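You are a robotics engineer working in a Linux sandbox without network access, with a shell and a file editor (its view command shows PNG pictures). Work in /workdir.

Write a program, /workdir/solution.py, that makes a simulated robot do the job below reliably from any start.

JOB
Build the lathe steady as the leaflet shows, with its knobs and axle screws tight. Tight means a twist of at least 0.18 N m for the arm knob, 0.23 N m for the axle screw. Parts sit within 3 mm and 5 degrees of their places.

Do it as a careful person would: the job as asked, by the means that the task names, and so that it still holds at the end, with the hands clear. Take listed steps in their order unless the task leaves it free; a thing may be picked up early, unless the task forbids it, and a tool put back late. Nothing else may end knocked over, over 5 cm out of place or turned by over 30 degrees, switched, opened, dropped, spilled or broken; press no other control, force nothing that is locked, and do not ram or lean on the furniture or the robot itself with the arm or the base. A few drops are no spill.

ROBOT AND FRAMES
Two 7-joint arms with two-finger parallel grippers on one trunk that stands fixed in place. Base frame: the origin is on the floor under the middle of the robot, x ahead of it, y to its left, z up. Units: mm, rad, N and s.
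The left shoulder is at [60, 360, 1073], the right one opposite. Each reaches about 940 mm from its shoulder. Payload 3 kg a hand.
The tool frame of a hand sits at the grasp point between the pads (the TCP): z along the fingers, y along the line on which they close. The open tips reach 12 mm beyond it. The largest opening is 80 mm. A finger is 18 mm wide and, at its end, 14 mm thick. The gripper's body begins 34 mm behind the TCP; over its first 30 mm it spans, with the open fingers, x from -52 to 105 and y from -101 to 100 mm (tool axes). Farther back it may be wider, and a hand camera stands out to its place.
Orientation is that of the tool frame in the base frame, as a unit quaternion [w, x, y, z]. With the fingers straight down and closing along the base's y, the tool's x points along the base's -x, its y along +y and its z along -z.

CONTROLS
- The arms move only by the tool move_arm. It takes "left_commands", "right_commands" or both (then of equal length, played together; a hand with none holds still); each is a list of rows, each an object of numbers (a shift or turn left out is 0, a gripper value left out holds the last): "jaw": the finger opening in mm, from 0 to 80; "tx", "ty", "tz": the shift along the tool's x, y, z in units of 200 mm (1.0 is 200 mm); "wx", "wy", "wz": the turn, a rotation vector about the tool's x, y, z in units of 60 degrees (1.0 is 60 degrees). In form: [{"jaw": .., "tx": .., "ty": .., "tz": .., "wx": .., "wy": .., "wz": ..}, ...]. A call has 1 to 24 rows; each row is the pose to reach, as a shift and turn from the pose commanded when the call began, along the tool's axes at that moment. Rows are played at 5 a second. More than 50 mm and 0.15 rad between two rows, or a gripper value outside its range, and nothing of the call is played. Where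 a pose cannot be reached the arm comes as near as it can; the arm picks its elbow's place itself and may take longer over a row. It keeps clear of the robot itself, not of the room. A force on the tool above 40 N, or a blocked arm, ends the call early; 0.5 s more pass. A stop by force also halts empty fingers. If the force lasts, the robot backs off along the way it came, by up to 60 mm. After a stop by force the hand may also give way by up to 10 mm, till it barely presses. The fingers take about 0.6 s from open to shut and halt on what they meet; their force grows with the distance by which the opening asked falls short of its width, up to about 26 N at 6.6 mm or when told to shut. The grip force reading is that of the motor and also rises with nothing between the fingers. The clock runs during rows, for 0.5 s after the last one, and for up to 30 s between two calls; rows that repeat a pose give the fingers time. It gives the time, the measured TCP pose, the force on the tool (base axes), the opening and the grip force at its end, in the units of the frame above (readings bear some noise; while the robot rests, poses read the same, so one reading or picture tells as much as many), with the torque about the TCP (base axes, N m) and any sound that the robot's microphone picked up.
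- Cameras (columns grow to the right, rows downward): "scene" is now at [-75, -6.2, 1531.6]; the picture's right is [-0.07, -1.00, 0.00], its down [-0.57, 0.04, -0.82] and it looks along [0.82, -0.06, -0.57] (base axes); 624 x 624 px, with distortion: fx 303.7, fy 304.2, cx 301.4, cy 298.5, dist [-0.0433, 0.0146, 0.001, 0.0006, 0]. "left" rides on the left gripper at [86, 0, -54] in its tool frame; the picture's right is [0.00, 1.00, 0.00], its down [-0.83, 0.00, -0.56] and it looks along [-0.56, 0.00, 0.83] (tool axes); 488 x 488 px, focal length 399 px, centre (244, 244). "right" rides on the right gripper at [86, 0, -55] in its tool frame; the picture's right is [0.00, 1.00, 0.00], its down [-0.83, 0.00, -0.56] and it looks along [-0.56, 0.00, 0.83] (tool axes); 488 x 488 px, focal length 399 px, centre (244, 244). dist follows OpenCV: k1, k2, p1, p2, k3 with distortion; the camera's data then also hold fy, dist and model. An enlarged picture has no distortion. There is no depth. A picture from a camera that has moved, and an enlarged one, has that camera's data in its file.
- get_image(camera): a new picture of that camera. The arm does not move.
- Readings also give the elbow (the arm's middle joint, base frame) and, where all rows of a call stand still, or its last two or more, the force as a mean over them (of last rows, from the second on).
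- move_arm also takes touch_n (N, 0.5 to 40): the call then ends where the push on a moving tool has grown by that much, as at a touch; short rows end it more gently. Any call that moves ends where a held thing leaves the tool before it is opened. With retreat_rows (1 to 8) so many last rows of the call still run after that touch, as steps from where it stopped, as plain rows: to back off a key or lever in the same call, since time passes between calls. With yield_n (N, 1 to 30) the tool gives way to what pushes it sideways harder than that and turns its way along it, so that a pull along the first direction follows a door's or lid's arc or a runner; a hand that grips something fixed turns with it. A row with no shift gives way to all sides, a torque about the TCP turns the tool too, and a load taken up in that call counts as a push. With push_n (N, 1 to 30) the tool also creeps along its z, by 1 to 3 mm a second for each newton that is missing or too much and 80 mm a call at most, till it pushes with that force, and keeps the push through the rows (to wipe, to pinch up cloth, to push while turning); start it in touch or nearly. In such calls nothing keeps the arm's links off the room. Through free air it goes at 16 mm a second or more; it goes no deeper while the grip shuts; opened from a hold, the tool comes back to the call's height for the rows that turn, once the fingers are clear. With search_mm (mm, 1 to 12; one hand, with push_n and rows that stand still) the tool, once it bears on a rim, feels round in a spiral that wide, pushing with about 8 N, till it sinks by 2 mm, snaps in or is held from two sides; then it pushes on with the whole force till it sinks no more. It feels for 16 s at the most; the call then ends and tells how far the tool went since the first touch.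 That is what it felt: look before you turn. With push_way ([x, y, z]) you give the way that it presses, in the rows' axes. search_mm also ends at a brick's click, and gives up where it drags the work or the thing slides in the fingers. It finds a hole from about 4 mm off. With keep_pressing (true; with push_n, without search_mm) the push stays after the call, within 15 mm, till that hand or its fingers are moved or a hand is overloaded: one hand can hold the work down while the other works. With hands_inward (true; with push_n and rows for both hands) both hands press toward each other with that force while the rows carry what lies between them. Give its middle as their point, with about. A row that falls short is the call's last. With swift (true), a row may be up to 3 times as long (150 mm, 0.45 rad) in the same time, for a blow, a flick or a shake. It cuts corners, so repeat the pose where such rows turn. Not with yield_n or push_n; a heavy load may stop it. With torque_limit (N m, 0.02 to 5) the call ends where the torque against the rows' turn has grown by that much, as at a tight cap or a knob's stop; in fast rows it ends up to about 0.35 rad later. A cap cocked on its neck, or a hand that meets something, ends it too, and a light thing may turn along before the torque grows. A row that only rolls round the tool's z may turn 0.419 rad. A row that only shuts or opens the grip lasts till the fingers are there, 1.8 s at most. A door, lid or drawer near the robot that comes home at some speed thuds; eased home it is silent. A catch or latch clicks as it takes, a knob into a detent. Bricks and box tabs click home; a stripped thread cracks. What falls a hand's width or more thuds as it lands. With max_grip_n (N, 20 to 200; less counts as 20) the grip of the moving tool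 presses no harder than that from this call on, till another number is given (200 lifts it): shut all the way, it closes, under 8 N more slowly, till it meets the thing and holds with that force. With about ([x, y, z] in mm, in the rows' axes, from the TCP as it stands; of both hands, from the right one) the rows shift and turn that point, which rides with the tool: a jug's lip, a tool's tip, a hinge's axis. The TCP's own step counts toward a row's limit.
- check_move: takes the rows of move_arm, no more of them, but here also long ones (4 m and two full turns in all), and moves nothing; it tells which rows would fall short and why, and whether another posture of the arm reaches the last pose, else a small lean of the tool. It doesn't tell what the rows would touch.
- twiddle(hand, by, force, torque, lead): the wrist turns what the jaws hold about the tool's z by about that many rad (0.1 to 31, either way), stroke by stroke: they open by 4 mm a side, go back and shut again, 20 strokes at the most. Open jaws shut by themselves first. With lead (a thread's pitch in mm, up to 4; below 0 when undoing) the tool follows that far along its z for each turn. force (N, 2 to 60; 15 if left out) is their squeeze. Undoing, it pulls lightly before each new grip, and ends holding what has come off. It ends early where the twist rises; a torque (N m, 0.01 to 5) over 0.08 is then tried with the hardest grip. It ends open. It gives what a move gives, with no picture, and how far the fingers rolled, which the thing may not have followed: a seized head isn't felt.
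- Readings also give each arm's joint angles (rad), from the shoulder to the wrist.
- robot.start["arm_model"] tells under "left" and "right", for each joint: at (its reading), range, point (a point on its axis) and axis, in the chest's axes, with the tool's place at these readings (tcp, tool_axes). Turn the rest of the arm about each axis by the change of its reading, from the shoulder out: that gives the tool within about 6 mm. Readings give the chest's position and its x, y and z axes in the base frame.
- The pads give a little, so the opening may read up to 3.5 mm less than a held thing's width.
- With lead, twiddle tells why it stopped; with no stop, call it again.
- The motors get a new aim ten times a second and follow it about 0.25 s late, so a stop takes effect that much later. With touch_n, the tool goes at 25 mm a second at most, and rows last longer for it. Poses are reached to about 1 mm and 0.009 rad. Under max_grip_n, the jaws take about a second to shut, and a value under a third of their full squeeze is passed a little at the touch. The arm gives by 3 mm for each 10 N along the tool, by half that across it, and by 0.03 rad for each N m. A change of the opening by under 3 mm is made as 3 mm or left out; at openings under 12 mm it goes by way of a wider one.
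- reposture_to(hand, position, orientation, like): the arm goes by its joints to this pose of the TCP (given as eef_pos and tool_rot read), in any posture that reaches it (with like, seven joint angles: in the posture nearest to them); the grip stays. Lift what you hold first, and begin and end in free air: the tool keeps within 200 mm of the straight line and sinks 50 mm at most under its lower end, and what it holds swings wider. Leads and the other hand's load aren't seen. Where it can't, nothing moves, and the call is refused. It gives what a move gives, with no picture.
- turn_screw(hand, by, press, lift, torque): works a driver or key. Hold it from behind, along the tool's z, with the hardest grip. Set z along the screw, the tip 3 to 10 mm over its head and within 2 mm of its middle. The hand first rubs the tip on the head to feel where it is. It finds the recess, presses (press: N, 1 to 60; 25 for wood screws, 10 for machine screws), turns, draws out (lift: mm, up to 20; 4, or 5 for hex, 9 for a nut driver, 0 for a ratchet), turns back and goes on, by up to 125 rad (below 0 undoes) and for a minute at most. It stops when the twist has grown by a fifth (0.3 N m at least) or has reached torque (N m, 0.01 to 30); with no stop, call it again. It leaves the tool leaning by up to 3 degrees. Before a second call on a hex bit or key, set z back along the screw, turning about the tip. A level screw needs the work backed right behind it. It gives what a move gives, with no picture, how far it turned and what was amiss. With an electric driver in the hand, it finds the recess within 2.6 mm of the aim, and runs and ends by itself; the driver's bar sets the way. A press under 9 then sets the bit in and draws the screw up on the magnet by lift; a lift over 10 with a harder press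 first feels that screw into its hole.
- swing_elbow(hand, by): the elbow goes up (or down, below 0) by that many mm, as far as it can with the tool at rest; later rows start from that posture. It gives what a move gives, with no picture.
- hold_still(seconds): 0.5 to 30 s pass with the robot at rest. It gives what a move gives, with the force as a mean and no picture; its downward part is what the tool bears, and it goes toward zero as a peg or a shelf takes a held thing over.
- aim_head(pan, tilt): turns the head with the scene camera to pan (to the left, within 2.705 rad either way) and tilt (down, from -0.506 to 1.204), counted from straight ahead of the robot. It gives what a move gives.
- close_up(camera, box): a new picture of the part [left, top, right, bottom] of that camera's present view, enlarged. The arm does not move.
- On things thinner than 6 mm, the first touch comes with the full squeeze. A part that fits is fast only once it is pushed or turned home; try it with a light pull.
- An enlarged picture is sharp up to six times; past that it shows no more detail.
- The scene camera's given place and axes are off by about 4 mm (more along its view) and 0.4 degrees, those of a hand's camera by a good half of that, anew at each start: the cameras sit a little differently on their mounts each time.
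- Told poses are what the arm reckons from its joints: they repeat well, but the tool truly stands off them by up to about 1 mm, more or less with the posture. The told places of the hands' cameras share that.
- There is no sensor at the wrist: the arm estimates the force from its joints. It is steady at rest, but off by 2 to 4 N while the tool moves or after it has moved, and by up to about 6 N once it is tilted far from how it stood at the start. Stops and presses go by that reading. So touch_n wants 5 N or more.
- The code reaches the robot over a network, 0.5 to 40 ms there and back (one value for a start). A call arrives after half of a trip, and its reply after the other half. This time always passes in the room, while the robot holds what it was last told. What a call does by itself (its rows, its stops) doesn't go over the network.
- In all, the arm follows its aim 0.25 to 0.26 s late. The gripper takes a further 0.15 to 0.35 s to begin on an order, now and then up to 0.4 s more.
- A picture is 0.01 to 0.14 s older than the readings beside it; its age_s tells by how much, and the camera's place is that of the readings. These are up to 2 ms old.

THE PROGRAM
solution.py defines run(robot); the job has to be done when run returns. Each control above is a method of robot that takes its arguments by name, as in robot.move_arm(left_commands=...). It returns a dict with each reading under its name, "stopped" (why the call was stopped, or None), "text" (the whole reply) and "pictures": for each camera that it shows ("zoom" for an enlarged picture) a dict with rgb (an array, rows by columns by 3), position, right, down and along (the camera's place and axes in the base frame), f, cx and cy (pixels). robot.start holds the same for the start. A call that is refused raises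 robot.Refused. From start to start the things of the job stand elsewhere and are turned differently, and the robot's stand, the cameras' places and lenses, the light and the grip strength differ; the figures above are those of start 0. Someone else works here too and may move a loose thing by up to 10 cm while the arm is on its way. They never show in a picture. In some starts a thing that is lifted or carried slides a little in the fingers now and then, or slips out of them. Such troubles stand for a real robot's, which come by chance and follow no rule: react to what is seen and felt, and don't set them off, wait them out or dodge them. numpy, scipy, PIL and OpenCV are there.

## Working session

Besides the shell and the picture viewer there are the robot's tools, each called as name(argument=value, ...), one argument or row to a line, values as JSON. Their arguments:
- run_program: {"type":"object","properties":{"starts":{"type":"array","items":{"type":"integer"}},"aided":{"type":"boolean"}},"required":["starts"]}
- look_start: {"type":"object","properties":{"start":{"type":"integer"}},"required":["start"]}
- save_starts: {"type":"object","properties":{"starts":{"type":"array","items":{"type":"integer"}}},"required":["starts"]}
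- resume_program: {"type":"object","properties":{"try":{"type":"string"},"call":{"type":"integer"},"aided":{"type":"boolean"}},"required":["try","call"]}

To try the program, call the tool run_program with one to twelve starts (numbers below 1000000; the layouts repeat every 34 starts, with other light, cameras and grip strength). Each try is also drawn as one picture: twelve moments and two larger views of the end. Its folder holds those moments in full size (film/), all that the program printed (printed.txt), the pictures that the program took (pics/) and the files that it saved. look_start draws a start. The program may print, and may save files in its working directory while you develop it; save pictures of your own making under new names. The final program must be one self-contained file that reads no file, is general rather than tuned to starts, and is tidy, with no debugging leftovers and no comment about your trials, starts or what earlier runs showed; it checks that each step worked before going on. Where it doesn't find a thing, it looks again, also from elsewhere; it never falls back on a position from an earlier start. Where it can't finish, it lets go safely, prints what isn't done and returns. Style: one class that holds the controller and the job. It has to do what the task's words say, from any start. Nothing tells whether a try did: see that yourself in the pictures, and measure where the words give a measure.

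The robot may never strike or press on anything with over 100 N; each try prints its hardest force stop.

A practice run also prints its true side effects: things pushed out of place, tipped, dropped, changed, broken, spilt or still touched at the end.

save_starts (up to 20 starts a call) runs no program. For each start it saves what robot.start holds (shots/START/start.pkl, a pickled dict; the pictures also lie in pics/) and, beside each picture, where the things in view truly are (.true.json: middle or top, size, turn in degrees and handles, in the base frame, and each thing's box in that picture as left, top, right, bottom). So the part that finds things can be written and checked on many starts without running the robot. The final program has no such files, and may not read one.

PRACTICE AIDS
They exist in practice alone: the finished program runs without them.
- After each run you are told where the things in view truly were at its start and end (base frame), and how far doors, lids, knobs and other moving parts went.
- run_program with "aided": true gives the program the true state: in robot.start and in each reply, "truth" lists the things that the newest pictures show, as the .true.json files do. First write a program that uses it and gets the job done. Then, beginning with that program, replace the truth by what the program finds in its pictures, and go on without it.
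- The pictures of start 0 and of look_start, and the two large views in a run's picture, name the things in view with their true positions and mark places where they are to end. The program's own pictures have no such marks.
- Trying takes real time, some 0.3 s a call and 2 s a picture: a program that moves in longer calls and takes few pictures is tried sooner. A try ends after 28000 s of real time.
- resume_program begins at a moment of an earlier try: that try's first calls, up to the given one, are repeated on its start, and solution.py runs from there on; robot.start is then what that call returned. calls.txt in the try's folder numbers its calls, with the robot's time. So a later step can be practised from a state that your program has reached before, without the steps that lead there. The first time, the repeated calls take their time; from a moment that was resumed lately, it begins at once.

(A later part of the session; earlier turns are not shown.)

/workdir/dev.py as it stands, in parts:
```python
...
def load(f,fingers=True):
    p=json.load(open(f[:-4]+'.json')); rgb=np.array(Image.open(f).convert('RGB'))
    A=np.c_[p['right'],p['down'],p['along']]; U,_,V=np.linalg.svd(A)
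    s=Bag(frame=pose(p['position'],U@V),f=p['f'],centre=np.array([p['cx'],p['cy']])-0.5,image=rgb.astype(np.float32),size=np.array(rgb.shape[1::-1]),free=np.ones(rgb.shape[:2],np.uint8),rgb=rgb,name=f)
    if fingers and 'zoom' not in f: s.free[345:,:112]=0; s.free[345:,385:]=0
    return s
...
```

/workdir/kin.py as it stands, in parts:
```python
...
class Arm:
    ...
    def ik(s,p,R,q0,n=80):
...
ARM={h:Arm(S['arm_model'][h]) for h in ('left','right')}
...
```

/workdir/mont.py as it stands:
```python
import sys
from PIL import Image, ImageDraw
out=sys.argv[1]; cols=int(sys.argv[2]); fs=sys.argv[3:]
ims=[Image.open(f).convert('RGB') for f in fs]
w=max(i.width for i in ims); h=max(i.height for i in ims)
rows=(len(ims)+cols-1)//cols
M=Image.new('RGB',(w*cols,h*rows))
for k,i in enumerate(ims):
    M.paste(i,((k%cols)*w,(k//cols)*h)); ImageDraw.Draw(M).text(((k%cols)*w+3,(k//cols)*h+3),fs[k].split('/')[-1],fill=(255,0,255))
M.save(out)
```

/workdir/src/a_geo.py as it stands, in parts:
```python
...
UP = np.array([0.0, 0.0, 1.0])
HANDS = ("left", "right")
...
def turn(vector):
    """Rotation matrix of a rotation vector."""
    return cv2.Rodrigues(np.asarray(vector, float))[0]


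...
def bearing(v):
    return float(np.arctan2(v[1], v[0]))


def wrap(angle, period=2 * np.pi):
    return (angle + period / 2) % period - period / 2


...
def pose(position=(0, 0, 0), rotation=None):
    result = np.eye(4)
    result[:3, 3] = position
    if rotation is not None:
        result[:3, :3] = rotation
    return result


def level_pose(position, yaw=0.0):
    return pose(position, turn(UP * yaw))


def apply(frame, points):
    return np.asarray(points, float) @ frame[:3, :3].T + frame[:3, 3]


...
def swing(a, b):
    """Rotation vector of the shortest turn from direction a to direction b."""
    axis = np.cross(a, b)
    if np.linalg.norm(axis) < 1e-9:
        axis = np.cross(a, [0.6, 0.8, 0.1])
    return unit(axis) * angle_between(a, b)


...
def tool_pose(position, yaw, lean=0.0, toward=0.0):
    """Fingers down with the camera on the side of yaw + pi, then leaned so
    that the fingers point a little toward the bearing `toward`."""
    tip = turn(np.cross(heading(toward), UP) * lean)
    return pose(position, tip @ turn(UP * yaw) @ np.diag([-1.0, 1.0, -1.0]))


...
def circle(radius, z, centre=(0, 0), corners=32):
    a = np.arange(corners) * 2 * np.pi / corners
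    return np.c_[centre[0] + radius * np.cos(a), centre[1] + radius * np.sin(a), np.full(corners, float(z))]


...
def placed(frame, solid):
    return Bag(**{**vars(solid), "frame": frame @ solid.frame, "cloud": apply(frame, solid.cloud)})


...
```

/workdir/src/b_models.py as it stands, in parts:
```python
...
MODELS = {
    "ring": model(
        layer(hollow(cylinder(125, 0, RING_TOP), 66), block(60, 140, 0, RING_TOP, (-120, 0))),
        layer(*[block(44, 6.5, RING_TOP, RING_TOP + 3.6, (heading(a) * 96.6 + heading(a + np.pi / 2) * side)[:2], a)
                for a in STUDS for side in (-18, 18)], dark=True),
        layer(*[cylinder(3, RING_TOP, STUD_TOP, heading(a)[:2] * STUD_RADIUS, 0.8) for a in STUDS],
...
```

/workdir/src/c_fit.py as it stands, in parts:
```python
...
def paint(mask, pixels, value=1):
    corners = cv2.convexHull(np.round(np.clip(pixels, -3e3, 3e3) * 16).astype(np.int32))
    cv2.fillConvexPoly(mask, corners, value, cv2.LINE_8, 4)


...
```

```bash
cd /workdir && ls runs runs/008_start1 runs/008_start1/pics shots/11 shots/11/pics; cat runs/008_start1/calls.txt | cut -c1-300; python3 -c "
import pickle
S=pickle.load(open('shots/0/start.pkl','rb'))
print(S.keys()); print(S['arm_model']); print(S['text'] if 'text' in S else ''); print({k:{a:(b if a!='rgb' else b.shape) for a,b in v.items()} for k,v in S['pictures'].items()})
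"; head -40 all_truth.txt
```

```text
runs:
002_start1
003_start0
004_start0
005_start0
006_start0
007_start0
008_start1
008_start10
008_start2
008_start3
008_start4
008_start5
008_start6
008_start7
008_start8
008_start9
009_start0
010_start0
011_start0
012_start0
013_start0
014_start0
015_start0
016_start0
017_start0
018_start0
019_start0
020_start0
021_start0

runs/008_start1:
calls.txt
film
film.png
pics
printed.txt
solution.py

runs/008_start1/pics:
000_left.json
000_left.png
000_right.json
000_right.png
000_scene.json
000_scene.png
002_right.json
002_right.png
003_zoom.json
003_zoom.png
006_left.json
006_left.png
007_zoom.json
007_zoom.png
009_right.json
009_right.png

shots/11:
pics
start.pkl

shots/11/pics:
000_left.json
000_left.png
000_left.true.json
000_right.json
000_right.png
000_right.true.json
000_scene.json
000_scene.png
000_scene.true.json
1 4.1 s reposture_to
2 4.1 s get_image
3 4.1 s close_up
4 9.2 s reposture_to
5 9.3 s get_image
6 9.3 s close_up
7 10.9 s reposture_to
8 10.9 s get_image
dict_keys(['stopped', 'text', 't', 'left_eef_pos', 'left_tool_rot', 'left_wrist_force', 'left_ft_torque', 'left_gripper_width', 'left_grasp_force', 'left_joint angles', 'left_elbow', 'right_eef_pos', 'right_tool_rot', 'right_wrist_force', 'right_ft_torque', 'right_gripper_width', 'right_grasp_force', 'right_joint angles', 'right_elbow', 'chest position', 'chest axes', 'head pan, tilt', 'pictures', 'arm_model'])
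{'left': {'at': [0.35762, 0.09879, 0.08535, 1.93906, -0.00768, 1.10322, 0.44995], 'range': [[-2.86234, 2.86234], [-1.72788, 1.72788], [-2.86234, 2.86234], [0.10472, 3.03687], [-2.86234, 2.86234], [-0.57596, 3.12414], [-3.64774, 2.07694]], 'point': [[60.0, 360.0, 0.0], [60.0, 360.0, 0.0], [89.2, 349.1, 314.5], [163.3, 313.9, 306.4], [506.4, 150.4, 207.3], [506.4, 150.4, 207.3], [585.8, 112.2, 100.4]], 'axis': [[0.0, 0.0, -1.0], [0.3501, 0.9367, 0.0], [-0.0923, 0.0345, -0.9951], [0.4283, 0.9036, -0.0084], [-0.8054, 0.3859, 0.4499], [0.4314, 0.9022, -0.0015], [-0.0001, 0.0018, 1.0]], 'slides': [False, False, False, False, False, False, False], 'tcp': [585.8, 112.0, 0.4], 'tool_axes': [[-1.0, -0.004, -0.0001], [-0.004, 1.0, -0.0018], [0.0001, -0.0018, -1.0]]}, 'right': {'at': [0.07575, -0.1227, 0.07802, 2.42496, 0.01257, 0.83933, 0.14504], 'range': [[-2.86234, 2.86234], [-1.72788, 1.72788], [-2.86234, 2.86234], [0.10472, 3.03687], [-2.86234, 2.86234], [-0.57596, 3.12414], [-3.64774, 2.07694]], 'point': [[60.0, -360.0, 0.0], [60.0, -360.0, 0.0], [21.4, -362.9, 313.6], [102.3, -350.3, 323.7], [439.5, -300.2, 128.5], [439.5, -300.2, 128.5], [526.5, -287.5, 21.5]], 'axis': [[0.0, 0.0, 1.0], [-0.0757, 0.9971, 0.0], [-0.122, -0.0093, 0.9925], [-0.1526, 0.9882, -0.0095], [0.7363, 0.1073, -0.6682], [-0.1443, 0.9895, -0.0002], [-0.0002, -0.0002, -1.0]], 'slides': [False, False, False, False, False, False, False], 'tcp': [526.5, -287.5, -78.5], 'tool_axes': [[-1.0, 0.0001, 0.0002], [0.0001, 1.0, -0.0002], [-0.0002, -0.0002, -1.0]]}}
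t: 0.0
left_eef_pos: [585.7, 112.0, 1073.4]
left_tool_rot: [0.0, -0.002, 1.0, -0.001]
left_wrist_force: [0.0, 0.0, 0.0]
left_ft_torque: [0.0, 0.0, 0.0]
left_gripper_width: 79.9
left_grasp_force: 0.1
left_joint angles: [0.358, 0.099, 0.086, 1.939, -0.007, 1.103, 0.45]
left_elbow: [162.9, 314.0, 1378.9]
right_eef_pos: [526.5, -287.7, 994.6]
right_tool_rot: [0.0, 0.0, 1.0, 0.0]
right_wrist_force: [0.0, 0.0, 0.0]
right_ft_torque: [0.0, 0.0, 0.0]
right_gripper_width: 79.9
right_grasp_force: 0.0
right_joint angles: [0.075, -0.122, 0.079, 2.424, 0.012, 0.84, 0.145]
right_elbow: [101.8, -350.0, 1397.0]
chest position: [-0.1, 0.1, 1072.9]
chest axes: [[1.0, 0.0, 0.0], [0.0, 1.0, 0.0], [0.0, 0.0, 1.0]]
head pan, tilt: [-0.07, 0.606]
{'scene': {'position': array([ -75. ,   -6.2, 1531.6]), 'right': array([-0.0693, -0.9976,  0.    ]), 'down': array([-0.5683,  0.0395, -0.8219]), 'along': array([ 0.8199, -0.057 , -0.5697]), 'f': 303.7, 'cx': 301.4, 'cy': 298.5, 'fy': 304.2, 'dist': array([-0.0433,  0.0146,  0.001 ,  0.0006,  0.    ]), 'model': 'radial', 'age_s': 0.032, 'rgb': (624, 624, 3)}, 'right': {'position': array([ 439.4, -287.2, 1049.6]), 'right': array([-0.001 ,  1.    , -0.0025]), 'down': array([0.8276, 0.0022, 0.5614]), 'along': array([ 0.5614, -0.0015, -0.8276]), 'f': 398.6, 'cx': 244.0, 'cy': 244.0, 'age_s': 0.023, 'rgb': (488, 488, 3)}, 'left': {'position': array([ 499.9,  111.3, 1128.4]), 'right': array([-0.0049,  1.    , -0.0039]), 'down': array([0.8274, 0.0062, 0.5616]), 'along': array([ 5.616e-01, -4.000e-04, -8.275e-01]), 'f': 398.6, 'cx': 244.0, 'cy': 244.0, 'age_s': 0.038, 'rgb': (488, 488, 3)}}
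--- 0
   arm knob [882.0, 332.0, 760.0] yaw -11.0 tilt 0 [749.0, 771.0] 
   axle screw [790.0, -481.0, 746.0] yaw 155.0 tilt 80 [730.0, 762.0] 
   brass axle [751.0, -444.0, 764.0] yaw -178.0 tilt 0 [749.0, 779.0] 
   brass axle [826.0, -280.0, 764.0] yaw -69.0 tilt 0 [749.0, 779.0] 
   brass axle [831.0, -323.0, 764.0] yaw 82.0 tilt 0 [749.0, 779.0] 
   clamp washer [592.0, 214.0, 750.0] yaw 93.0 tilt 30 [739.0, 760.0] 
   clamp washer [811.0, 132.0, 753.0] yaw -50.0 tilt 0 [749.0, 758.0] 
   clamp washer [900.0, 260.0, 753.0] yaw -52.0 tilt 0 [749.0, 758.0] 
   slotted arm [629.0, 373.0, 752.0] yaw 88.0 tilt 6 [740.0, 765.0] 
   slotted arm [695.0, 275.0, 755.0] yaw -90.0 tilt 0 [749.0, 761.0] 
   slotted arm [755.0, 275.0, 755.0] yaw -90.0 tilt 0 [749.0, 761.0] 
   steady foot [804.0, 264.0, 764.0] yaw 89.0 tilt 0 [749.0, 779.0] 
   steady ring [755.0, -50.0, 772.0] yaw -90.0 tilt 0 [749.0, 795.0] 
   steady wheel [608.0, -292.0, 758.0] yaw 27.0 tilt 0 [749.0, 767.0] 
   steady wheel [719.0, -496.0, 749.0] yaw 165.0 tilt 0 [740.0, 758.0] 
   steady wheel [736.0, -310.0, 758.0] yaw -134.0 tilt 0 [749.0, 767.0] 
--- 1
   arm knob [872.0, 277.0, 760.0] yaw -20.0 tilt 0 [749.0, 771.0] 
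   axle screw [798.0, -371.0, 755.0] yaw -63.0 tilt 79 [740.0, 770.0] 
   brass axle [666.0, -480.0, 755.0] yaw -147.0 tilt 0 [740.0, 770.0] 
   brass axle [678.0, -304.0, 757.0] yaw 0.0 tilt 99 [746.0, 767.0] 
   brass axle [747.0, -384.0, 764.0] yaw 92.0 tilt 0 [749.0, 779.0] 
   clamp washer [602.0, 87.0, 753.0] yaw 57.0 tilt 0 [749.0, 758.0] 
   clamp washer [759.0, 165.0, 753.0] yaw 8.0 tilt 0 [749.0, 758.0] 
   clamp washer [842.0, 168.0, 753.0] yaw 168.0 tilt 0 [749.0, 758.0] 
   slotted arm [635.0, 275.0, 755.0] yaw -90.0 tilt 0 [749.0, 761.0] 
   slotted arm [695.0, 275.0, 755.0] yaw -90.0 tilt 0 [749.0, 761.0] 
   slotted arm [755.0, 275.0, 755.0] yaw -90.0 tilt 0 [749.0, 761.0] 
   steady foot [710.0, 378.0, 755.0] yaw 11.0 tilt 0 [740.0, 770.0] 
   steady ring [755.0, -50.0, 772.0] yaw -90.0 tilt 0 [749.0, 795.0] 
   steady wheel [635.0, -272.0, 758.0] yaw -90.0 tilt 0 [749.0, 767.0] 
   steady wheel [750.0, -501.0, 749.0] yaw -83.0 tilt 0 [740.0, 758.0] 
   steady wheel [919.0, -468.0, 749.0] yaw 79.0 tilt 0 [740.0, 758.0] 
--- 2
   arm knob [808.0, 174.0, 760.0] yaw 146.0 tilt 0 [749.0, 771.0] 
   axle screw [640.0, -384.0, 755.0] yaw -70.0 tilt 79 [740.0, 770.0] 
   brass axle [607.0, -479.0, 755.0] yaw 169.0 tilt 0 [740.0, 770.0] 
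   brass axle [688.0, -439.0, 764.0] yaw -110.0 tilt 0 [749.0, 779.0] 
   brass axle [818.0, -340.0, 764.0] yaw -8.0 tilt 0 [749.0, 779.0] 
```

```bash
cd /workdir && python3 mont.py pics/m.png 3 runs/008_start2/pics/002_right.png runs/008_start2/pics/006_left.png runs/008_start2/pics/009_right.png runs/008_start6/pics/002_right.png runs/008_start6/pics/006_left.png runs/008_start6/pics/009_right.png
```

```text
(no output)
```

View /workdir/pics/m.png

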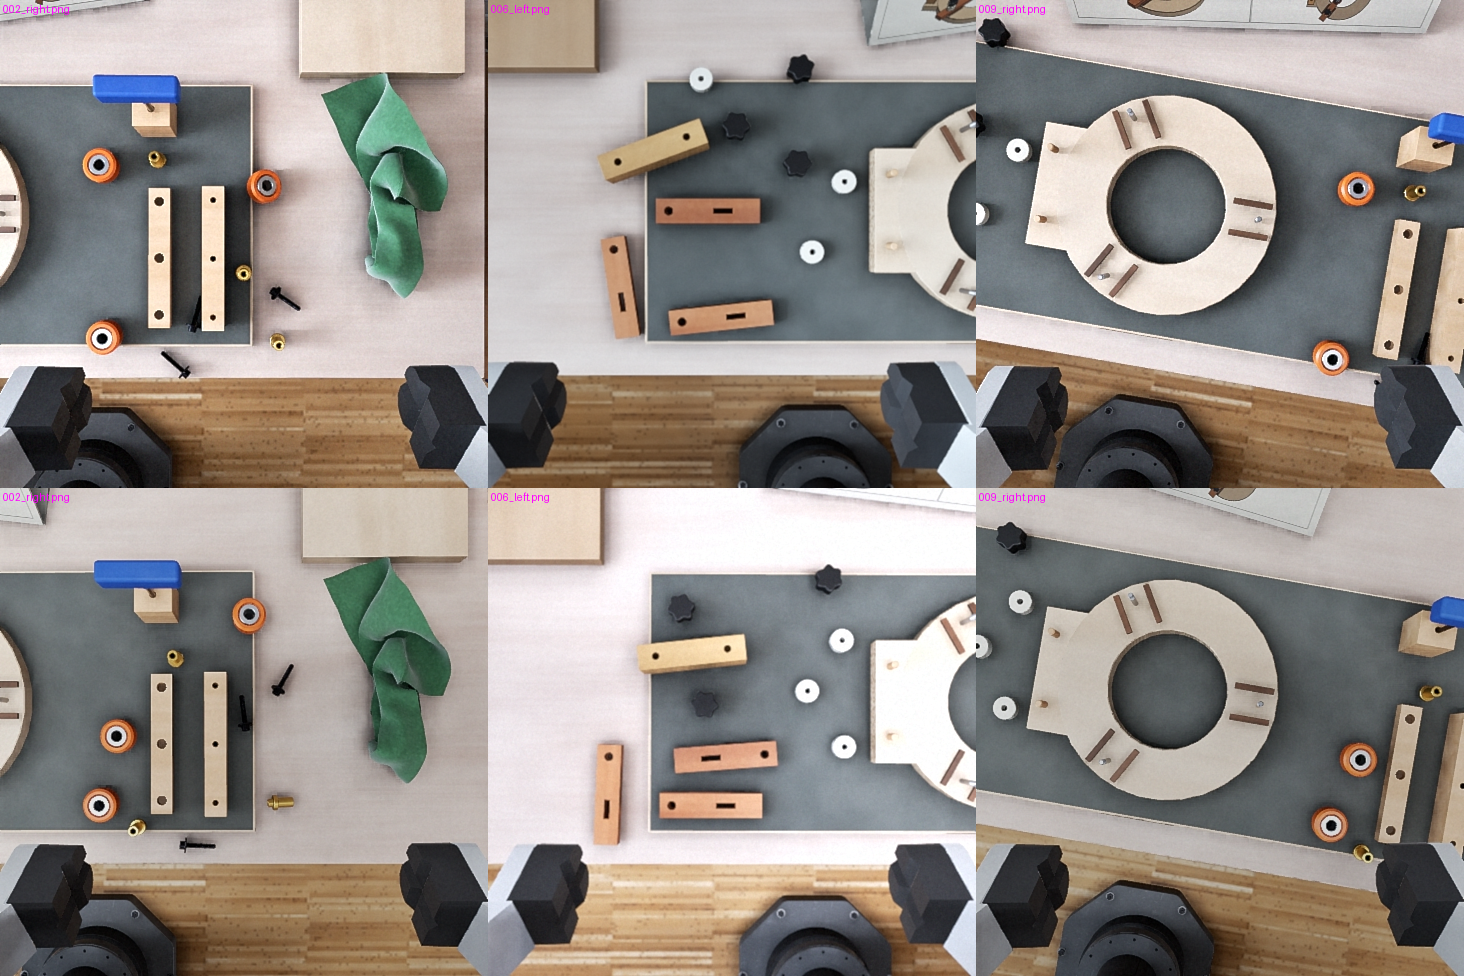

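View /workdir/start0/pics/000_scene.png

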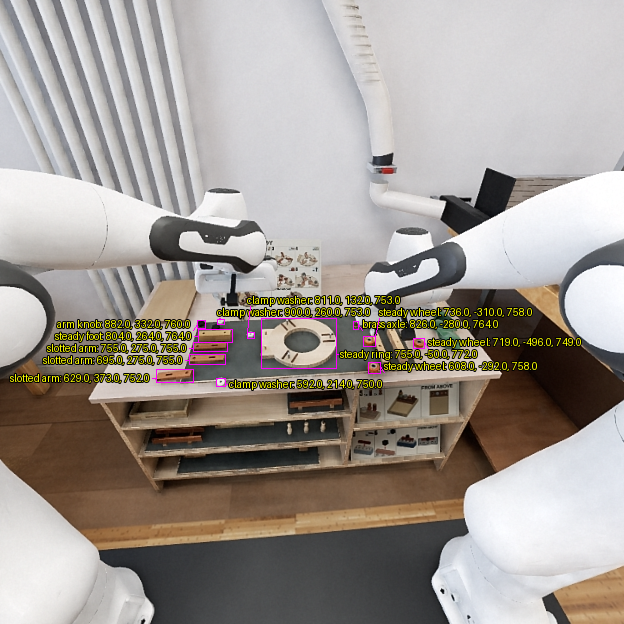

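```bash
cd /workdir && tail -30 runs/008_start1/solution.py; for r in 013 015 018 020; do echo ---- $r; awk '/^def run/,0' runs/${r}_start0/solution.py | cut -c1-330; done
```

```text
import numpy as np, json
from scipy.spatial.transform import Rotation as Rot
def R_of(q): return Rot.from_quat([q[1],q[2],q[3],q[0]]).as_matrix()
def q_of(R):
    x,y,z,w=Rot.from_matrix(R).as_quat(); return [w,x,y,z]
DOWN=np.diag([-1.,1,-1])
def rz(a): return Rot.from_euler('z',a,degrees=True).as_matrix()
def ry(a): return Rot.from_euler('y',a,degrees=True).as_matrix()
CAM=np.array([86,0,-54.]); AL=np.array([-0.5616,0,0.8274])
def run(robot):
    def go(hand,pos,R):
        try:
            r=robot.reposture_to(hand=hand,position=list(map(float,pos)),orientation=q_of(R))
            print(hand,np.round(pos),r[hand+'_eef_pos'],r[hand+'_joint angles'],r['stopped'],r['t'])
        except robot.Refused as e:
            print('refused',pos,e)
    def view(hand,C,az):
        R=rz(az)@ry(-34.2)@rz(180)@DOWN
        go(hand,np.array(C)-R@CAM,R)
        r=robot.get_image(camera=hand)
        return r
    view('right',[720,-440,1220],0)
    robot.close_up(camera='right',box=[84,40,404,360])
    view('left',[720,250,1220],0)
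    robot.close_up(camera='left',box=[84,40,404,360])
    view('right',[720,-130,1220],10)
---- 013
def run(robot):
    s=X(robot); h='left'
    s.ring=level_pose([754,-64,748],-np.pi/2)
    armseat=level_pose(heading(STUDS[2])*87+UP*18,STUDS[2])
    G=s.pick(h,'arm',level_pose([695,275,749],deg(-90)),deg(90),16.7,48)
    s.put(h,'arm',G,armseat,28)
    s.jaw(h,45); s.move(h,d=[0,0,70])
    s.cover=[placed(s.ring@armseat,b) for b in MODELS['arm'].solids]
    G=s.pick(h,'washer',level_pose([811,132,748]),deg(-17),13.5,40)
    seat=s.around(h,G,level_pose(heading(STUDS[2])*104+UP*30),deg(-30))
    s.put(h,'washer',G,seat,16)
    s.jaw(h,40); s.show(h,'open'); s.move(h,d=[0,0,70]); s.shot(h)
    G=s.pick(h,'knob',level_pose([851,269,748],deg(-2)),deg(-2),19,42)
    seat=s.around(h,G,level_pose(heading(STUDS[2])*104+UP*39),deg(-30))
    s.put(h,'knob',G,seat,7)
    s.move(h,hold=3,push_n=5); s.show(h,'push')
    s.call('twiddle',hand=h,by=25,force=20,torque=0.24,lead=1.0); s.show(h,'twiddle'); s.shot(h)
    s.move(h,d=[0,0,70]); s.shot(h)
    G=s.pick(h,'foot',level_pose([804,264,749],deg(-91)),deg(-91),21,46)
    s.put(h,'foot',G,level_pose([-134,0,18],np.pi/2),16)
    s.move(h,hold=3,push_n=15); s.show(h,'push')
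    s.jaw(h,45); s.show(h,'open'); s.move(h,d=[0,0,70]); s.shot(h)
---- 015
def run(robot):
    s=X(robot); h='left'
    s.move(h,d=[0,0,70]); s.move(h,shifted(s.tool(h),[-60,300,60]))
    h='right'; s.ring=level_pose([752,-63,748],deg(-92))
    G=s.pick(h,'axle',level_pose([750,-444,748]),deg(90),27,26)
    armseat=level_pose(heading(STUDS[2])*87+UP*18,STUDS[2])
    s.move(h,shifted(s.tool(h),UP*(890-s.tool(h)[2,3])))
    s.move(h,tool_pose(apply(s.ring@armseat,[HOLE,0,90]),deg(50)))
    arm=s.fit(s.shot(h),'arm',s.ring@armseat,[3,3,.5,0,0,.04],5,[placed(s.tool(h)@G,b) for b in MODELS['axle'].solids])
    G[1,3]=0
    T=arm@level_pose([HOLE,0,6])@inverse(G); T=turned(T,UP*wrap(deg(50)-bearing(-T[:3,0])),apply(arm,[HOLE,0,0]))
    s.move(h,T,d=[0,0,18]); s.exact(h,shifted(T,UP*8)); s.shot(h)
    s.move(h,T,d=[0,0,-3],step=3,touch_n=8); s.show(h,'down'); log('  short by',s.tool(h)[:3,3]-T[:3,3])
    if s.tool(h)[2,3]-T[2,3]>2:
        r=s.move(h,hold=3,push_n=10,search_mm=4); s.show(h,'search');log('  short by',s.tool(h)[:3,3]-T[:3,3])
    s.jaw(h,30); s.move(h,d=[0,0,60]); axle=s.fit(s.shot(h),'axle',arm@level_pose([HOLE,0,6]),[2,2,2,0,0,0],3)
    G=s.pick(h,'wheel',level_pose([606,-292,748]),deg(30),17,52); G[1,3]=0
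    T=axle@level_pose([0,0,11])@inverse(G); T=turned(T,UP*wrap(deg(50)-bearing(-T[:3,0])),axle[:3,3])
    s.move(h,shifted(s.tool(h),UP*(890-s.tool(h)[2,3]))); s.move(h,T,d=[0,0,80])
    s.move(h,T,d=[0,0,31]); s.exact(h,shifted(T,UP*21)); s.shot(h)
    s.move(h,T,d=[0,0,-3],step=3,touch_n=8); s.show(h,'down'); log('  short by',s.tool(h)[:3,3]-T[:3,3])
    if s.tool(h)[2,3]-T[2,3]>5:
        r=s.move(h,hold=3,push_n=10,search_mm=4); s.show(h,'search');log('  short by',s.tool(h)[:3,3]-T[:3,3])
    s.jaw(h,52); s.move(h,d=[0,0,60]); s.shot(h)
    log('axle',desc(axle))
    # screw
    a=unit([.33,.93,.17]); F=pose(np.array([789,-481,745.5])-a*21,turn(swing(UP,a)))
    s.move(h,tool_pose([760,-470,900],deg(20)),jaw=20); s.move(h,tool_pose([789,-481,820],deg(20)))
    F=s.fit(s.shot(h),'screw',F,[3,3,.7,.1,.1,.1],4)
    a=F[:3,2]; az=bearing(-a); tau=deg(30)
    T=tool_pose([0,0,0],az,tau,az); log('camera side',T[:3,0],'head',a)
    T=tool_pose([0,0,0],az,tau,az)
    T[:3,3]=apply(F,[0,0,20.5])-T[:3,:3]@[3,0,7.8]
    log('grasp',desc(T),'lowest corner',apply(T,[4.5,0,7.5])[2]-4.5)
    rows=s.rows(h,T); log(s.call('check_move',right_commands=[rows[-1]])['text'][:300])
    s.move(h,T,d=[0,0,60]); s.shot(h); s.move(h,T,d=[0,0,15]); s.move(h,T,step=4,touch_n=6); s.show(h,'at screw'); s.shot(h)
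    s.jaw(h,0); s.show(h,'grip'); G=inverse(s.tool(h))@F; G[1,3]=0; log(desc(G)); s.move(h,d=[0,0,40]); s.show(h,'lifted')
    G2=inverse(s.tool(h))@s.fit(s.shot(h),'screw',s.tool(h)@G,[1,1,1,.1,.1,.1],2); log(desc(G2)); s.shot(h,[164,330,322,488])
---- 018
def run(robot):
    s=X(robot); h='right'
    G=pose([-12.08,0,22.09],turn(swing(UP,[0.79,0,-0.61])))
    axle=level_pose([717.1,-41.15,770.7]); top=apply(axle,[0,0,30])
    s.move(h,d=[0,0,60]); s.move(h,tool_pose([700,-400,930],deg(-100)))
    s.path(h,[tool_pose([700,-400+300*i/42,930],deg(-100+310*i/42)) for i in range(1,43)])
    th=angle_between(G[:3,2],-UP)
    T=tool_pose([0,0,0],deg(210),th,deg(30)); T[:3,3]=top-T[:3,:3]@G[:3,3]
    s.move(h,T,d=[-20,-12,40]); sh=s.shot(h)
    ax=s.fit(sh,'wheel',axle@level_pose([0,0,11]),[2,2,.5,0,0,0],3,[placed(s.tool(h)@G,b) for b in MODELS['screw'].solids])
    F=s.fit(s.shot(h,[164,310,322,468]),'screw',s.tool(h)@G,[1.5,1.5,1.5,0,0,0],3.5); G2=inverse(s.tool(h))@F; log(desc(G),desc(G2)); G2[1,3]=0
    T[:3,3]=[*ax[:2,3],top[2]]-T[:3,:3]@G2[:3,3]
    s.move(h,T,d=[0,0,14])
    for off in (0,2,-2,4,-4):
        U=shifted(T,heading(deg(30))*off)
        s.move(h,U,d=[0,0,7]); s.move(h,U,d=[0,0,3]); s.move(h,U,d=[0,0,-8],step=1.5,touch_n=6); s.show(h,'down'); log('  at',s.tool(h)[:3,3]-U[:3,3])
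        if s.tool(h)[2,3]<U[2,3]-4: break
    else: return
    s.jaw(h,22); s.move(h,hold=2); s.shot(h); s.move(h,d=[-20,-10,60]); s.shot(h)
    s.glide(h,[700,-60,900],210,30,(np.degrees(th),30))
    scr=s.fit(s.shot(h),'screw',level_pose([*ax[:2,3],top[2]-31]),[1,1,4,0,0,0],5,[placed(ax,b) for b in MODELS['wheel'].solids[:0]])
    s.glide(h,[800,-342,950],30,90,jaw=45); s.jaw(h,45)
    key=level_pose([861.23,-341.17,765.13],np.pi/2)
    T=tool_pose(apply(key,[0,0,92]),np.pi/2)
    s.move(h,T,d=[0,0,30]); s.exact(h,T); s.jaw(h,0,max_grip_n=200); s.show(h,'grip')
    K=inverse(s.tool(h))@key; K[1,3]=0
    s.move(h,d=[0,0,60],step=10); s.move(h,d=[-60,60,30])
    K=inverse(s.tool(h))@s.fit(s.shot(h),'key',s.tool(h)@K,[1,1,1,.02,.02,.02],3); log(desc(K))
    s.glide(h,[*ax[:2,3],top[2]+12+92+25],90,30); s.shot(h)
---- 020
def run(robot):
    s=X(robot); h='left'
    def allow(): return s.r["left joints allow a turn about the tool's z of"]
    def roll(a,dz=0,step=0.4,jaw=None,**k):
        n=int(np.ceil(abs(a)/step)); rows=[dict(wz=a*i/n/(np.pi/3),tz=dz*i/n/200) for i in range(1,n+1)]
        return s.call('move_arm',left_commands=rows,**k)
    s.move(h,hold=1); log(s.r['text'][-300:])
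    for i in range(5):
        back=np.floor((-allow()[1]-0.1)/(np.pi/3))*np.pi/3
        s.jaw(h,42)
        if back>0: roll(-back)
        s.jaw(h,0); s.show(h,'grip')
        fw=np.floor((allow()[0]-0.1)/(np.pi/3))*np.pi/3
        r=roll(fw,fw/(2*np.pi),step=0.4 if i<2 else 0.23,torque_limit=0.12); s.show(h,'roll %.1f %s'%(fw,allow()))
        if r['stopped']: break
    s.shot(h)
    for i in range(22):
        if allow()[0]<0.1: break
        roll(0.04); log(i,'yaw %.1f'%np.degrees(bearing(s.tool(h)[:3,0])),s.tool(h)[:3,3],s.r['left_ft_torque'],s.r['left_wrist_force'],s.r['left_gripper_width'],s.r.get('sound'),[(t['name'][-4:],t['yaw']) for t in s.call('close_up',camera=h,box=[0,0,488,488]).get('truth',[]) if t['name'] in('steady ring','arm knob') and t['cent
```

```bash
cd /workdir && awk '/^---/{s=$2} {if($NF=="" ) next} /tilt/{for(i=1;i<=NF;i++) if($i=="tilt") t=$(i+1); if (t>3 || $1=="axle") print s": "$0}' all_truth.txt; grep "steady ring" all_truth.txt | awk '{print $3,$4,$7}' | tr '\n' ';'
```

```text
0:    axle screw [790.0, -481.0, 746.0] yaw 155.0 tilt 80 [730.0, 762.0] 
0:    clamp washer [592.0, 214.0, 750.0] yaw 93.0 tilt 30 [739.0, 760.0] 
0:    slotted arm [629.0, 373.0, 752.0] yaw 88.0 tilt 6 [740.0, 765.0] 
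1:    axle screw [798.0, -371.0, 755.0] yaw -63.0 tilt 79 [740.0, 770.0] 
1:    brass axle [678.0, -304.0, 757.0] yaw 0.0 tilt 99 [746.0, 767.0] 
2:    axle screw [640.0, -384.0, 755.0] yaw -70.0 tilt 79 [740.0, 770.0] 
2:    steady wheel [788.0, -463.0, 754.0] yaw -162.0 tilt 20 [737.0, 771.0] 
3:    axle screw [613.0, -504.0, 746.0] yaw -142.0 tilt 79 [731.0, 761.0] 
3:    brass axle [673.0, -479.0, 748.0] yaw 0.0 tilt 99 [737.0, 758.0] 
3:    steady wheel [591.0, -293.0, 755.0] yaw 111.0 tilt 23 [737.0, 773.0] 
4:    axle screw [767.0, -568.0, 746.0] yaw -75.0 tilt 79 [731.0, 761.0] 
4:    brass axle [682.0, -573.0, 748.0] yaw -163.0 tilt 99 [733.0, 762.0] 
4:    clamp washer [590.0, 40.0, 749.0] yaw 178.0 tilt 26 [740.0, 759.0] 
4:    clamp washer [592.0, -27.0, 750.0] yaw -86.0 tilt 29 [739.0, 760.0] 
5:    axle screw [837.0, -270.0, 755.0] yaw 15.0 tilt 79 [740.0, 770.0] 
5:    steady wheel [599.0, -410.0, 755.0] yaw -109.0 tilt 26 [736.0, 774.0] 
5:    steady wheel [786.0, -462.0, 756.0] yaw 21.0 tilt 27 [736.0, 775.0] 
6:    axle screw [584.0, -381.0, 746.0] yaw 178.0 tilt 80 [731.0, 761.0] 
6:    brass axle [635.0, -479.0, 748.0] yaw -179.0 tilt 99 [737.0, 758.0] 
7:    axle screw [817.0, -466.0, 746.0] yaw -62.0 tilt 79 [731.0, 761.0] 
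7:    clamp washer [592.0, 107.0, 750.0] yaw -35.0 tilt 29 [737.0, 762.0] 
8:    axle screw [683.0, -450.0, 751.0] yaw -53.0 tilt 101 [737.0, 766.0] 
8:    brass axle [596.0, -325.0, 753.0] yaw 92.0 tilt 46 [737.0, 770.0] 
8:    clamp washer [591.0, -52.0, 750.0] yaw -108.0 tilt 26 [738.0, 761.0] 
9:    axle screw [688.0, -439.0, 755.0] yaw -19.0 tilt 79 [740.0, 770.0] 
10:    axle screw [634.0, -466.0, 750.0] yaw -115.0 tilt 94 [739.0, 761.0] 
10:    brass axle [776.0, -478.0, 748.0] yaw -177.0 tilt 99 [737.0, 758.0] 
10:    clamp washer [914.0, 173.0, 751.0] yaw 77.0 tilt 38 [738.0, 764.0] 
10:    steady wheel [593.0, -271.0, 755.0] yaw -95.0 tilt 27 [738.0, 773.0] 
10:    steady wheel [827.0, -460.0, 755.0] yaw 72.0 tilt 23 [737.0, 772.0] 
11:    arm knob [823.0, 312.0, 753.0] yaw -12.0 tilt 53 [735.0, 771.0] 
11:    axle screw [665.0, -435.0, 755.0] yaw -60.0 tilt 79 [740.0, 770.0] 
11:    clamp washer [595.0, -75.0, 751.0] yaw 113.0 tilt 38 [737.0, 765.0] 
12:    axle screw [723.0, -436.0, 755.0] yaw 28.0 tilt 79 [740.0, 770.0] 
12:    slotted arm [830.0, 388.0, 751.0] yaw 27.0 tilt 7 [740.0, 761.0] 
13:    axle screw [592.0, -388.0, 750.0] yaw -157.0 tilt 96 [737.0, 763.0] 
13:    clamp washer [595.0, 21.0, 751.0] yaw 119.0 tilt 39 [736.0, 765.0] 
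14:    axle screw [618.0, -377.0, 755.0] yaw 109.0 tilt 79 [740.0, 770.0] 
14:    brass axle [811.0, -476.0, 748.0] yaw -5.0 tilt 99 [733.0, 762.0] 
14:    brass axle [853.0, -482.0, 748.0] yaw -25.0 tilt 99 [734.0, 761.0] 
14:    clamp washer [597.0, 33.0, 752.0] yaw -18.0 tilt 47 [738.0, 766.0] 
14:    slotted arm [626.0, 357.0, 754.0] yaw 79.0 tilt 8 [740.0, 768.0] 
15:    axle screw [663.0, -433.0, 755.0] yaw -167.0 tilt 79 [740.0, 770.0] 
15:    brass axle [571.0, -362.0, 748.0] yaw -62.0 tilt 99 [734.0, 761.0] 
15:    brass axle [710.0, -484.0, 748.0] yaw -153.0 tilt 99 [734.0, 761.0] 
15:    clamp washer [592.0, -54.0, 750.0] yaw 97.0 tilt 28 [739.0, 760.0] 
15:    slotted arm [601.0, 367.0, 753.0] yaw 111.0 tilt 7 [740.0, 766.0] 
15:    steady wheel [797.0, -458.0, 755.0] yaw 53.0 tilt 25 [736.0, 774.0] 
16:    axle screw [855.0, -459.0, 750.0] yaw -107.0 tilt 96 [739.0, 762.0] 
16:    clamp washer [592.0, 292.0, 750.0] yaw 5.0 tilt 27 [739.0, 760.0] 
16:    steady wheel [645.0, -463.0, 754.0] yaw -142.0 tilt 20 [737.0, 771.0] 
17:    axle screw [816.0, -455.0, 755.0] yaw -125.0 tilt 79 [740.0, 770.0] 
17:    clamp washer [593.0, -94.0, 750.0] yaw 69.0 tilt 29 [738.0, 762.0] 
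17:    clamp washer [595.0, 71.0, 751.0] yaw 59.0 tilt 38 [736.0, 765.0] 
18:    axle screw [620.0, -283.0, 755.0] yaw 178.0 tilt 79 [740.0, 770.0] 
18:    clamp washer [919.0, 194.0, 749.0] yaw 180.0 tilt 26 [740.0, 759.0] 
18:    steady wheel [813.0, -459.0, 755.0] yaw 106.0 tilt 25 [737.0, 773.0] 
19:    axle screw [718.0, -300.0, 755.0] yaw 15.0 tilt 79 [740.0, 770.0] 
19:    clamp washer [596.0, 286.0, 751.0] yaw -117.0 tilt 44 [736.0, 767.0] 
[755.0, -50.0, -90.0;[755.0, -50.0, -90.0;[755.0, -50.0, -90.0;[755.0, -50.0, -90.0;[755.0, -150.0, -90.0;[762.0, -55.0, -90.0;[755.0, -50.0, -90.0;[755.0, -50.0, -90.0;[755.0, -50.0, -90.0;[755.0, -50.0, -90.0;[755.0, -50.0, -90.0;[755.0, -101.0, -90.0;[755.0, -51.0, -90.0;[755.0, -50.0, -90.0;[755.0, -50.0, -90.0;[755.0, -50.0, -90.0;[755.0, -50.0, -90.0;[755.0, -100.0, -90.0;[755.0, -50.0, -90.0;[755.0, -50.0, -90.0;
```

```bash
cd /workdir
ls runs/013_start0/pics runs/015_start0/pics runs/018_start0/pics runs/010_start0/pics| grep png | tr '\n' ' '; python3 mont.py pics/m.png 3 runs/010_start0/pics/004_right.png runs/010_start0/pics/013_right.png $(ls runs/013_start0/pics/*left.png | sed -n '3p;5p') $(ls runs/018_start0/pics/*right.png | tail -4 | sed -n '1p;4p')
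```

```text
000_left.png 000_right.png 000_scene.png 004_right.png 007_right.png 011_right.png 013_right.png 015_right.png 019_right.png 021_right.png 024_right.png 027_left.png 030_zoom.png 032_zoom.png 033_left.png 045_right.png 000_left.png 000_right.png 000_scene.png 004_left.png 014_left.png 019_left.png 025_left.png 028_left.png 035_left.png 040_left.png 045_left.png 051_left.png 054_left.png 057_left.png 062_left.png 071_left.png 076_left.png 082_left.png 085_left.png 089_left.png 091_left.png 096_left.png 104_left.png 109_left.png 114_left.png 116_left.png 121_left.png 097_right.png 103_right.png 107_right.png 111_right.png 115_right.png 120_right.png 126_right.png 133_right.png 137_right.png 141_right.png 144_right.png 147_right.png 151_right.png 152_zoom.png 154_zoom.png 161_right.png 162_zoom.png 173_right.png 175_right.png 178_right.png 188_right.png 190_right.png 
```

View /workdir/pics/m.png

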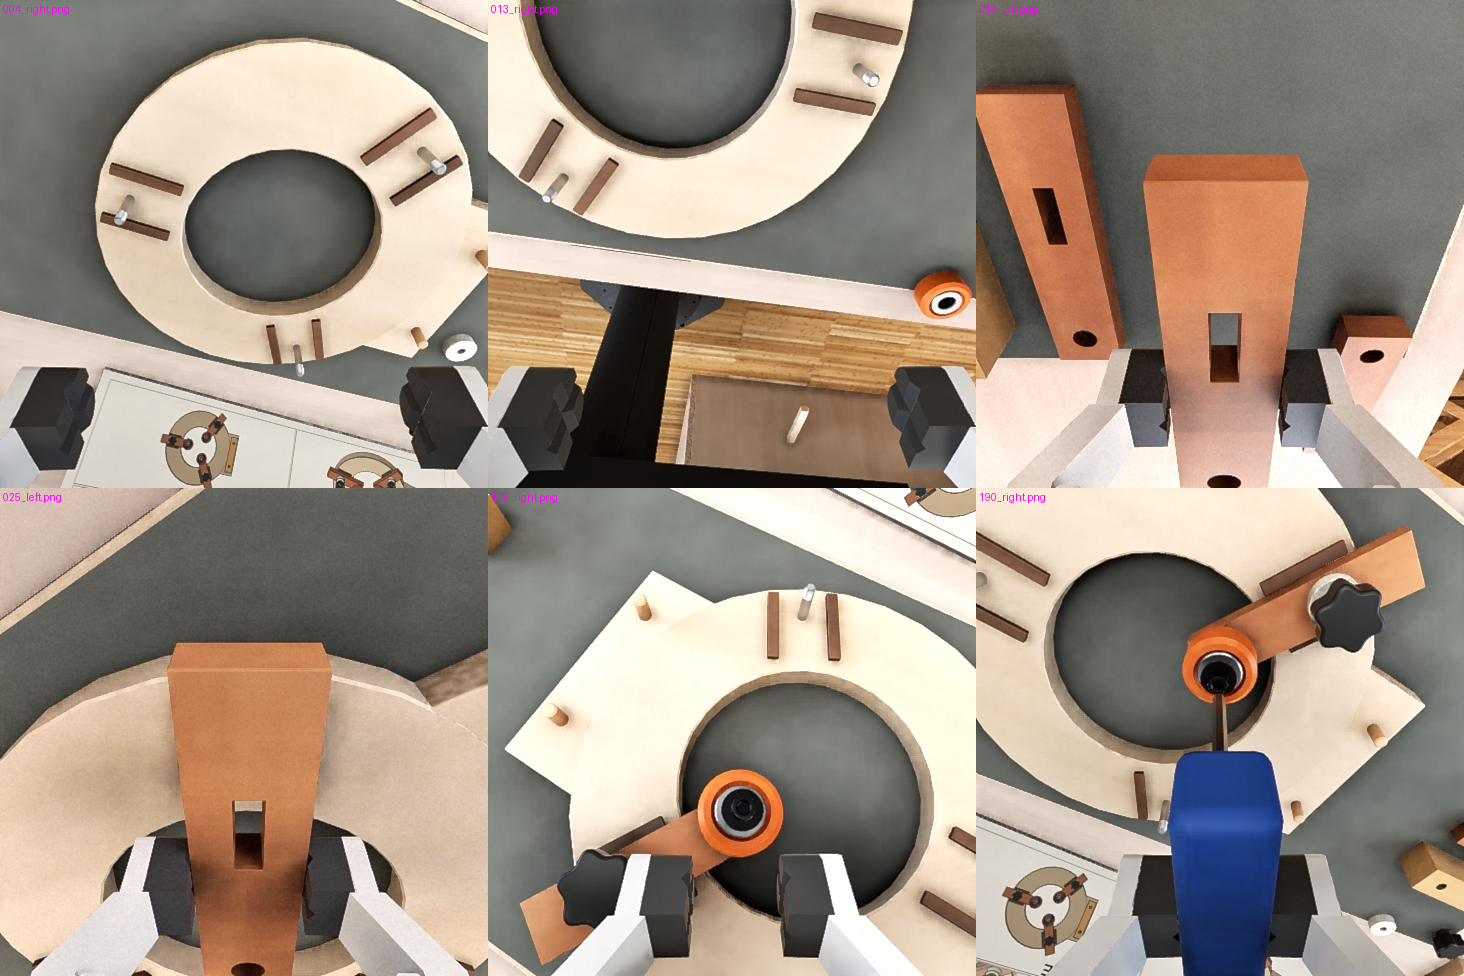

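```bash
cd /workdir && cat > src/d_space.py <<'E'
# ---------------------------------------------------------------- reach

SHOULDERS = {"left": np.array([60.0, 360.0, 1073.0]), "right": np.array([60.0, -360.0, 1073.0])}
SIDES = {"left": 1, "right": -1}
UPPER_ARM, FOREARM, FOREARM_KINK, WRIST_OFFSET, HAND_LENGTH = 326.6, 392.8, 0.212, 88.0, 207.0
ROLL_MIDDLE, ROLL_RANGE = -0.785, 2.862


def units(vectors):
    return vectors / (np.linalg.norm(vectors, axis=-1, keepdims=True) + 1e-9)


def posture(hand, frames):
    """Shoulder-to-wrist distance, wrist bend and last joint's angle for tool poses, with the elbow up."""
    axis = frames[..., :3, 2]
    back = frames[..., :3, 3] - HAND_LENGTH * axis - SHOULDERS[hand]
    forearm = units(back * [1, 1, 0])
    for _ in range(4):
        offset = units(forearm - (forearm * axis).sum(-1, keepdims=True) * axis)
        wrist = back - WRIST_OFFSET * offset
        stretch = np.linalg.norm(wrist, axis=-1, keepdims=True)
        corner = np.arccos(np.clip((stretch ** 2 + FOREARM ** 2 - UPPER_ARM ** 2) / (2 * stretch * FOREARM), -1, 1))
        pitch = np.arcsin(wrist[..., 2:] / stretch) - corner - FOREARM_KINK
        forearm = np.cos(pitch) * units(wrist * [1, 1, 0]) + np.sin(pitch) * UP
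    roll = np.arctan2(-(offset * frames[..., :3, 1]).sum(-1), -(offset * frames[..., :3, 0]).sum(-1))
    bend = np.arccos(np.clip((forearm * axis).sum(-1), -1, 1))
    return stretch[..., 0], bend, ROLL_MIDDLE + wrap(SIDES[hand] * roll - ROLL_MIDDLE)


def strain(hand, frames):
    """Cost of coming near the arm's limits; infinite beyond them."""
    stretch, bend, roll = posture(hand, frames)
    nearness = np.maximum([(stretch - 685) / 22, (0.7 - bend) / 0.3, (np.abs(roll - ROLL_MIDDLE) - 2.3) / 0.4], 0)
    return np.where(nearness.max(0) > 1, np.inf, (nearness ** 2).sum(0))


def attitude(frame):
    """The yaw and the lean (as a level vector) that give this frame through tool_pose."""
    tilt = swing(-UP, frame[:3, 2])
    return bearing(-(turn(-tilt) @ frame[:3, 0])), np.cross(UP, tilt)


def sweep(hand, start, end, roll):
    """Closely spaced tool poses from start to end, turning the way round that the last joint allows."""
    (yaw, lean), (last_yaw, last_lean) = attitude(start), attitude(end)
    outward = [bearing(frame[:3, 3] - SHOULDERS[hand]) for frame in (start, end)]
    expected = SIDES[hand] * (posture(hand, end)[2] - roll) + outward[1] - outward[0]
    spin, tip, way = expected + wrap(last_yaw - yaw - expected), last_lean - lean, end[:3, 3] - start[:3, 3]
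    count = 4 * int(max(1, np.ceil(np.linalg.norm(way) / 45), np.ceil((abs(spin) + np.linalg.norm(tip)) / 0.13)))
    return np.array([tool_pose(start[:3, 3] + share * way, yaw + share * spin, np.linalg.norm(lean + share * tip),
                               bearing(lean + share * tip)) for share in np.linspace(0, 1, count + 1)])


# ---------------------------------------------------------------- free space

MAP_CORNER, MAP_SIZE = np.array([400, -900]), (800, 1700)


def shell(low, high, spacing):
    """Points on the surface of a box."""
    axes = [np.linspace(a, b, int(np.ceil((b - a) / spacing)) + 1) for a, b in zip(low, high)]
    points = np.stack(np.meshgrid(*axes), -1).reshape(-1, 3)
    return points[(np.isclose(points, low) | np.isclose(points, high)).any(1)]


HAND = np.vstack([shell((-20, -100, -104), (20, 100, -34), 14), shell((-52, -16, -80), (-31, 16, -42), 11),
                  shell((24, -14, -80), (70, 14, -62), 14), shell((70, -15, -78), (103, 15, -44), 11),
                  *[circle(44 if z > -150 else 58, z, corners=20) for z in range(-105, -280, -18)]])


def fingers(gap):
    points = shell((-9, 0, -34), (9, 14, 12), 4.7)
    points[:, 1] = gap / 2 + points[:, 1] * (1 + np.maximum(-8 - points[:, 2], 0) * 0.8 / 14)
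    return np.vstack([points, points * [1, -1, 1]])


def build_up(heights, solids):
    """A copy of a height map with solids standing on it."""
    heights = heights.copy()
    for solid in solids:
        corners = solid.cloud[:, :2] - MAP_CORNER
        low = np.clip(corners.min(0).astype(int) - 2, 0, np.array(MAP_SIZE) - 1)
        high = np.clip(corners.max(0).astype(int) + 3, low + 1, MAP_SIZE)
        mask = np.zeros(high - low, np.uint8)
        paint(mask, (corners - low)[:, ::-1])
        if getattr(solid, "bore", 0):
            paint(mask, (apply(solid.frame, circle(solid.bore, 0))[:, :2] - MAP_CORNER - low)[:, ::-1], 0)
        patch = heights[low[0]:high[0], low[1]:high[1]]
        patch[mask > 0] = np.maximum(patch[mask > 0], solid.cloud[:, 2].max())
    return heights


def widen(heights, margin):
    return cv2.dilate(heights, cv2.getStructuringElement(cv2.MORPH_ELLIPSE, (2 * margin + 1,) * 2))


def height_at(heights, points):
    cells = np.clip(np.rint(points[..., :2] - MAP_CORNER).astype(int), 0, np.array(MAP_SIZE) - 1)
    return heights[cells[..., 0], cells[..., 1]]


def headroom(heights, frames, points):
    """How far points that ride on frames stay above a height map."""
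    world = points @ np.swapaxes(frames[..., :3, :3], -1, -2) + frames[..., None, :3, 3]
    return (world[..., 2] - height_at(heights, world)).min(-1)

E
python3 - <<'E'
exec(open('/workdir/dev.py').read())
import pickle,time
S=pickle.load(open('/workdir/shots/0/start.pkl','rb'))
for h in HANDS:
    w,x,y,z=S[h+'_tool_rot']; T=pose(S[h+'_eef_pos'],Rotation.from_quat([x,y,z,w]).as_matrix())
    print(posture(h,T),S[h+'_joint angles'])
T=tool_pose([700,0,800],1.0,0.5,2.0); y,l=attitude(T); print(y,np.linalg.norm(l),bearing(l))
print(len(HAND),len(fingers(30)))
H=np.full(MAP_SIZE,740,np.float32)
t=time.time(); H=build_up(H,[placed(level_pose([755,-62,749],1),s) for s in MODELS['ring'].solids]); print(time.time()-t)
for m in (1,4,8,12):
    t=time.time(); widen(H,m); print(m,time.time()-t)
F=np.array([T]*1000); t=time.time(); headroom(H,F,HAND); print(time.time()-t)
import kin
rng=np.random.default_rng(0)
for i in range(12):
    h=HANDS[i%2]; T=tool_pose([rng.uniform(600,800),SIDES[h]*rng.uniform(0,400),780],rng.uniform(-3,3),rng.uniform(0,1.1),rng.uniform(-1.5,1.5))
    st,b,r=posture(h,T); a=kin.ARM[h]; q0=a.at.copy(); q0[6]=r; q,ok=a.ik(T[:3,3],T[:3,:3],q0,200)
    print(h,round(st),b.round(2),r.round(2),strain(h,T).round(2),ok,q.round(2))
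E
```

```text
(array(534.89733582), np.float64(1.1028749717063058), np.float64(0.44337238560547576)) [0.358, 0.099, 0.086, 1.939, -0.007, 1.103, 0.45]
(array(405.0275073), np.float64(0.8389131657823435), np.float64(0.15376060010286718)) [0.075, -0.122, 0.079, 2.424, 0.012, 0.84, 0.145]
1.0 0.5000000000026181 2.0
636 332
0.00422358512878418
1 0.004447221755981445
4 0.0031800270080566406
8 0.01119375228881836
12 0.024688243865966797
0.03629803657531738Traceback (most recent call last):
  File "<stdin>", line 19, in <module>
TypeError: type numpy.ndarray doesn't define __round__ method
```

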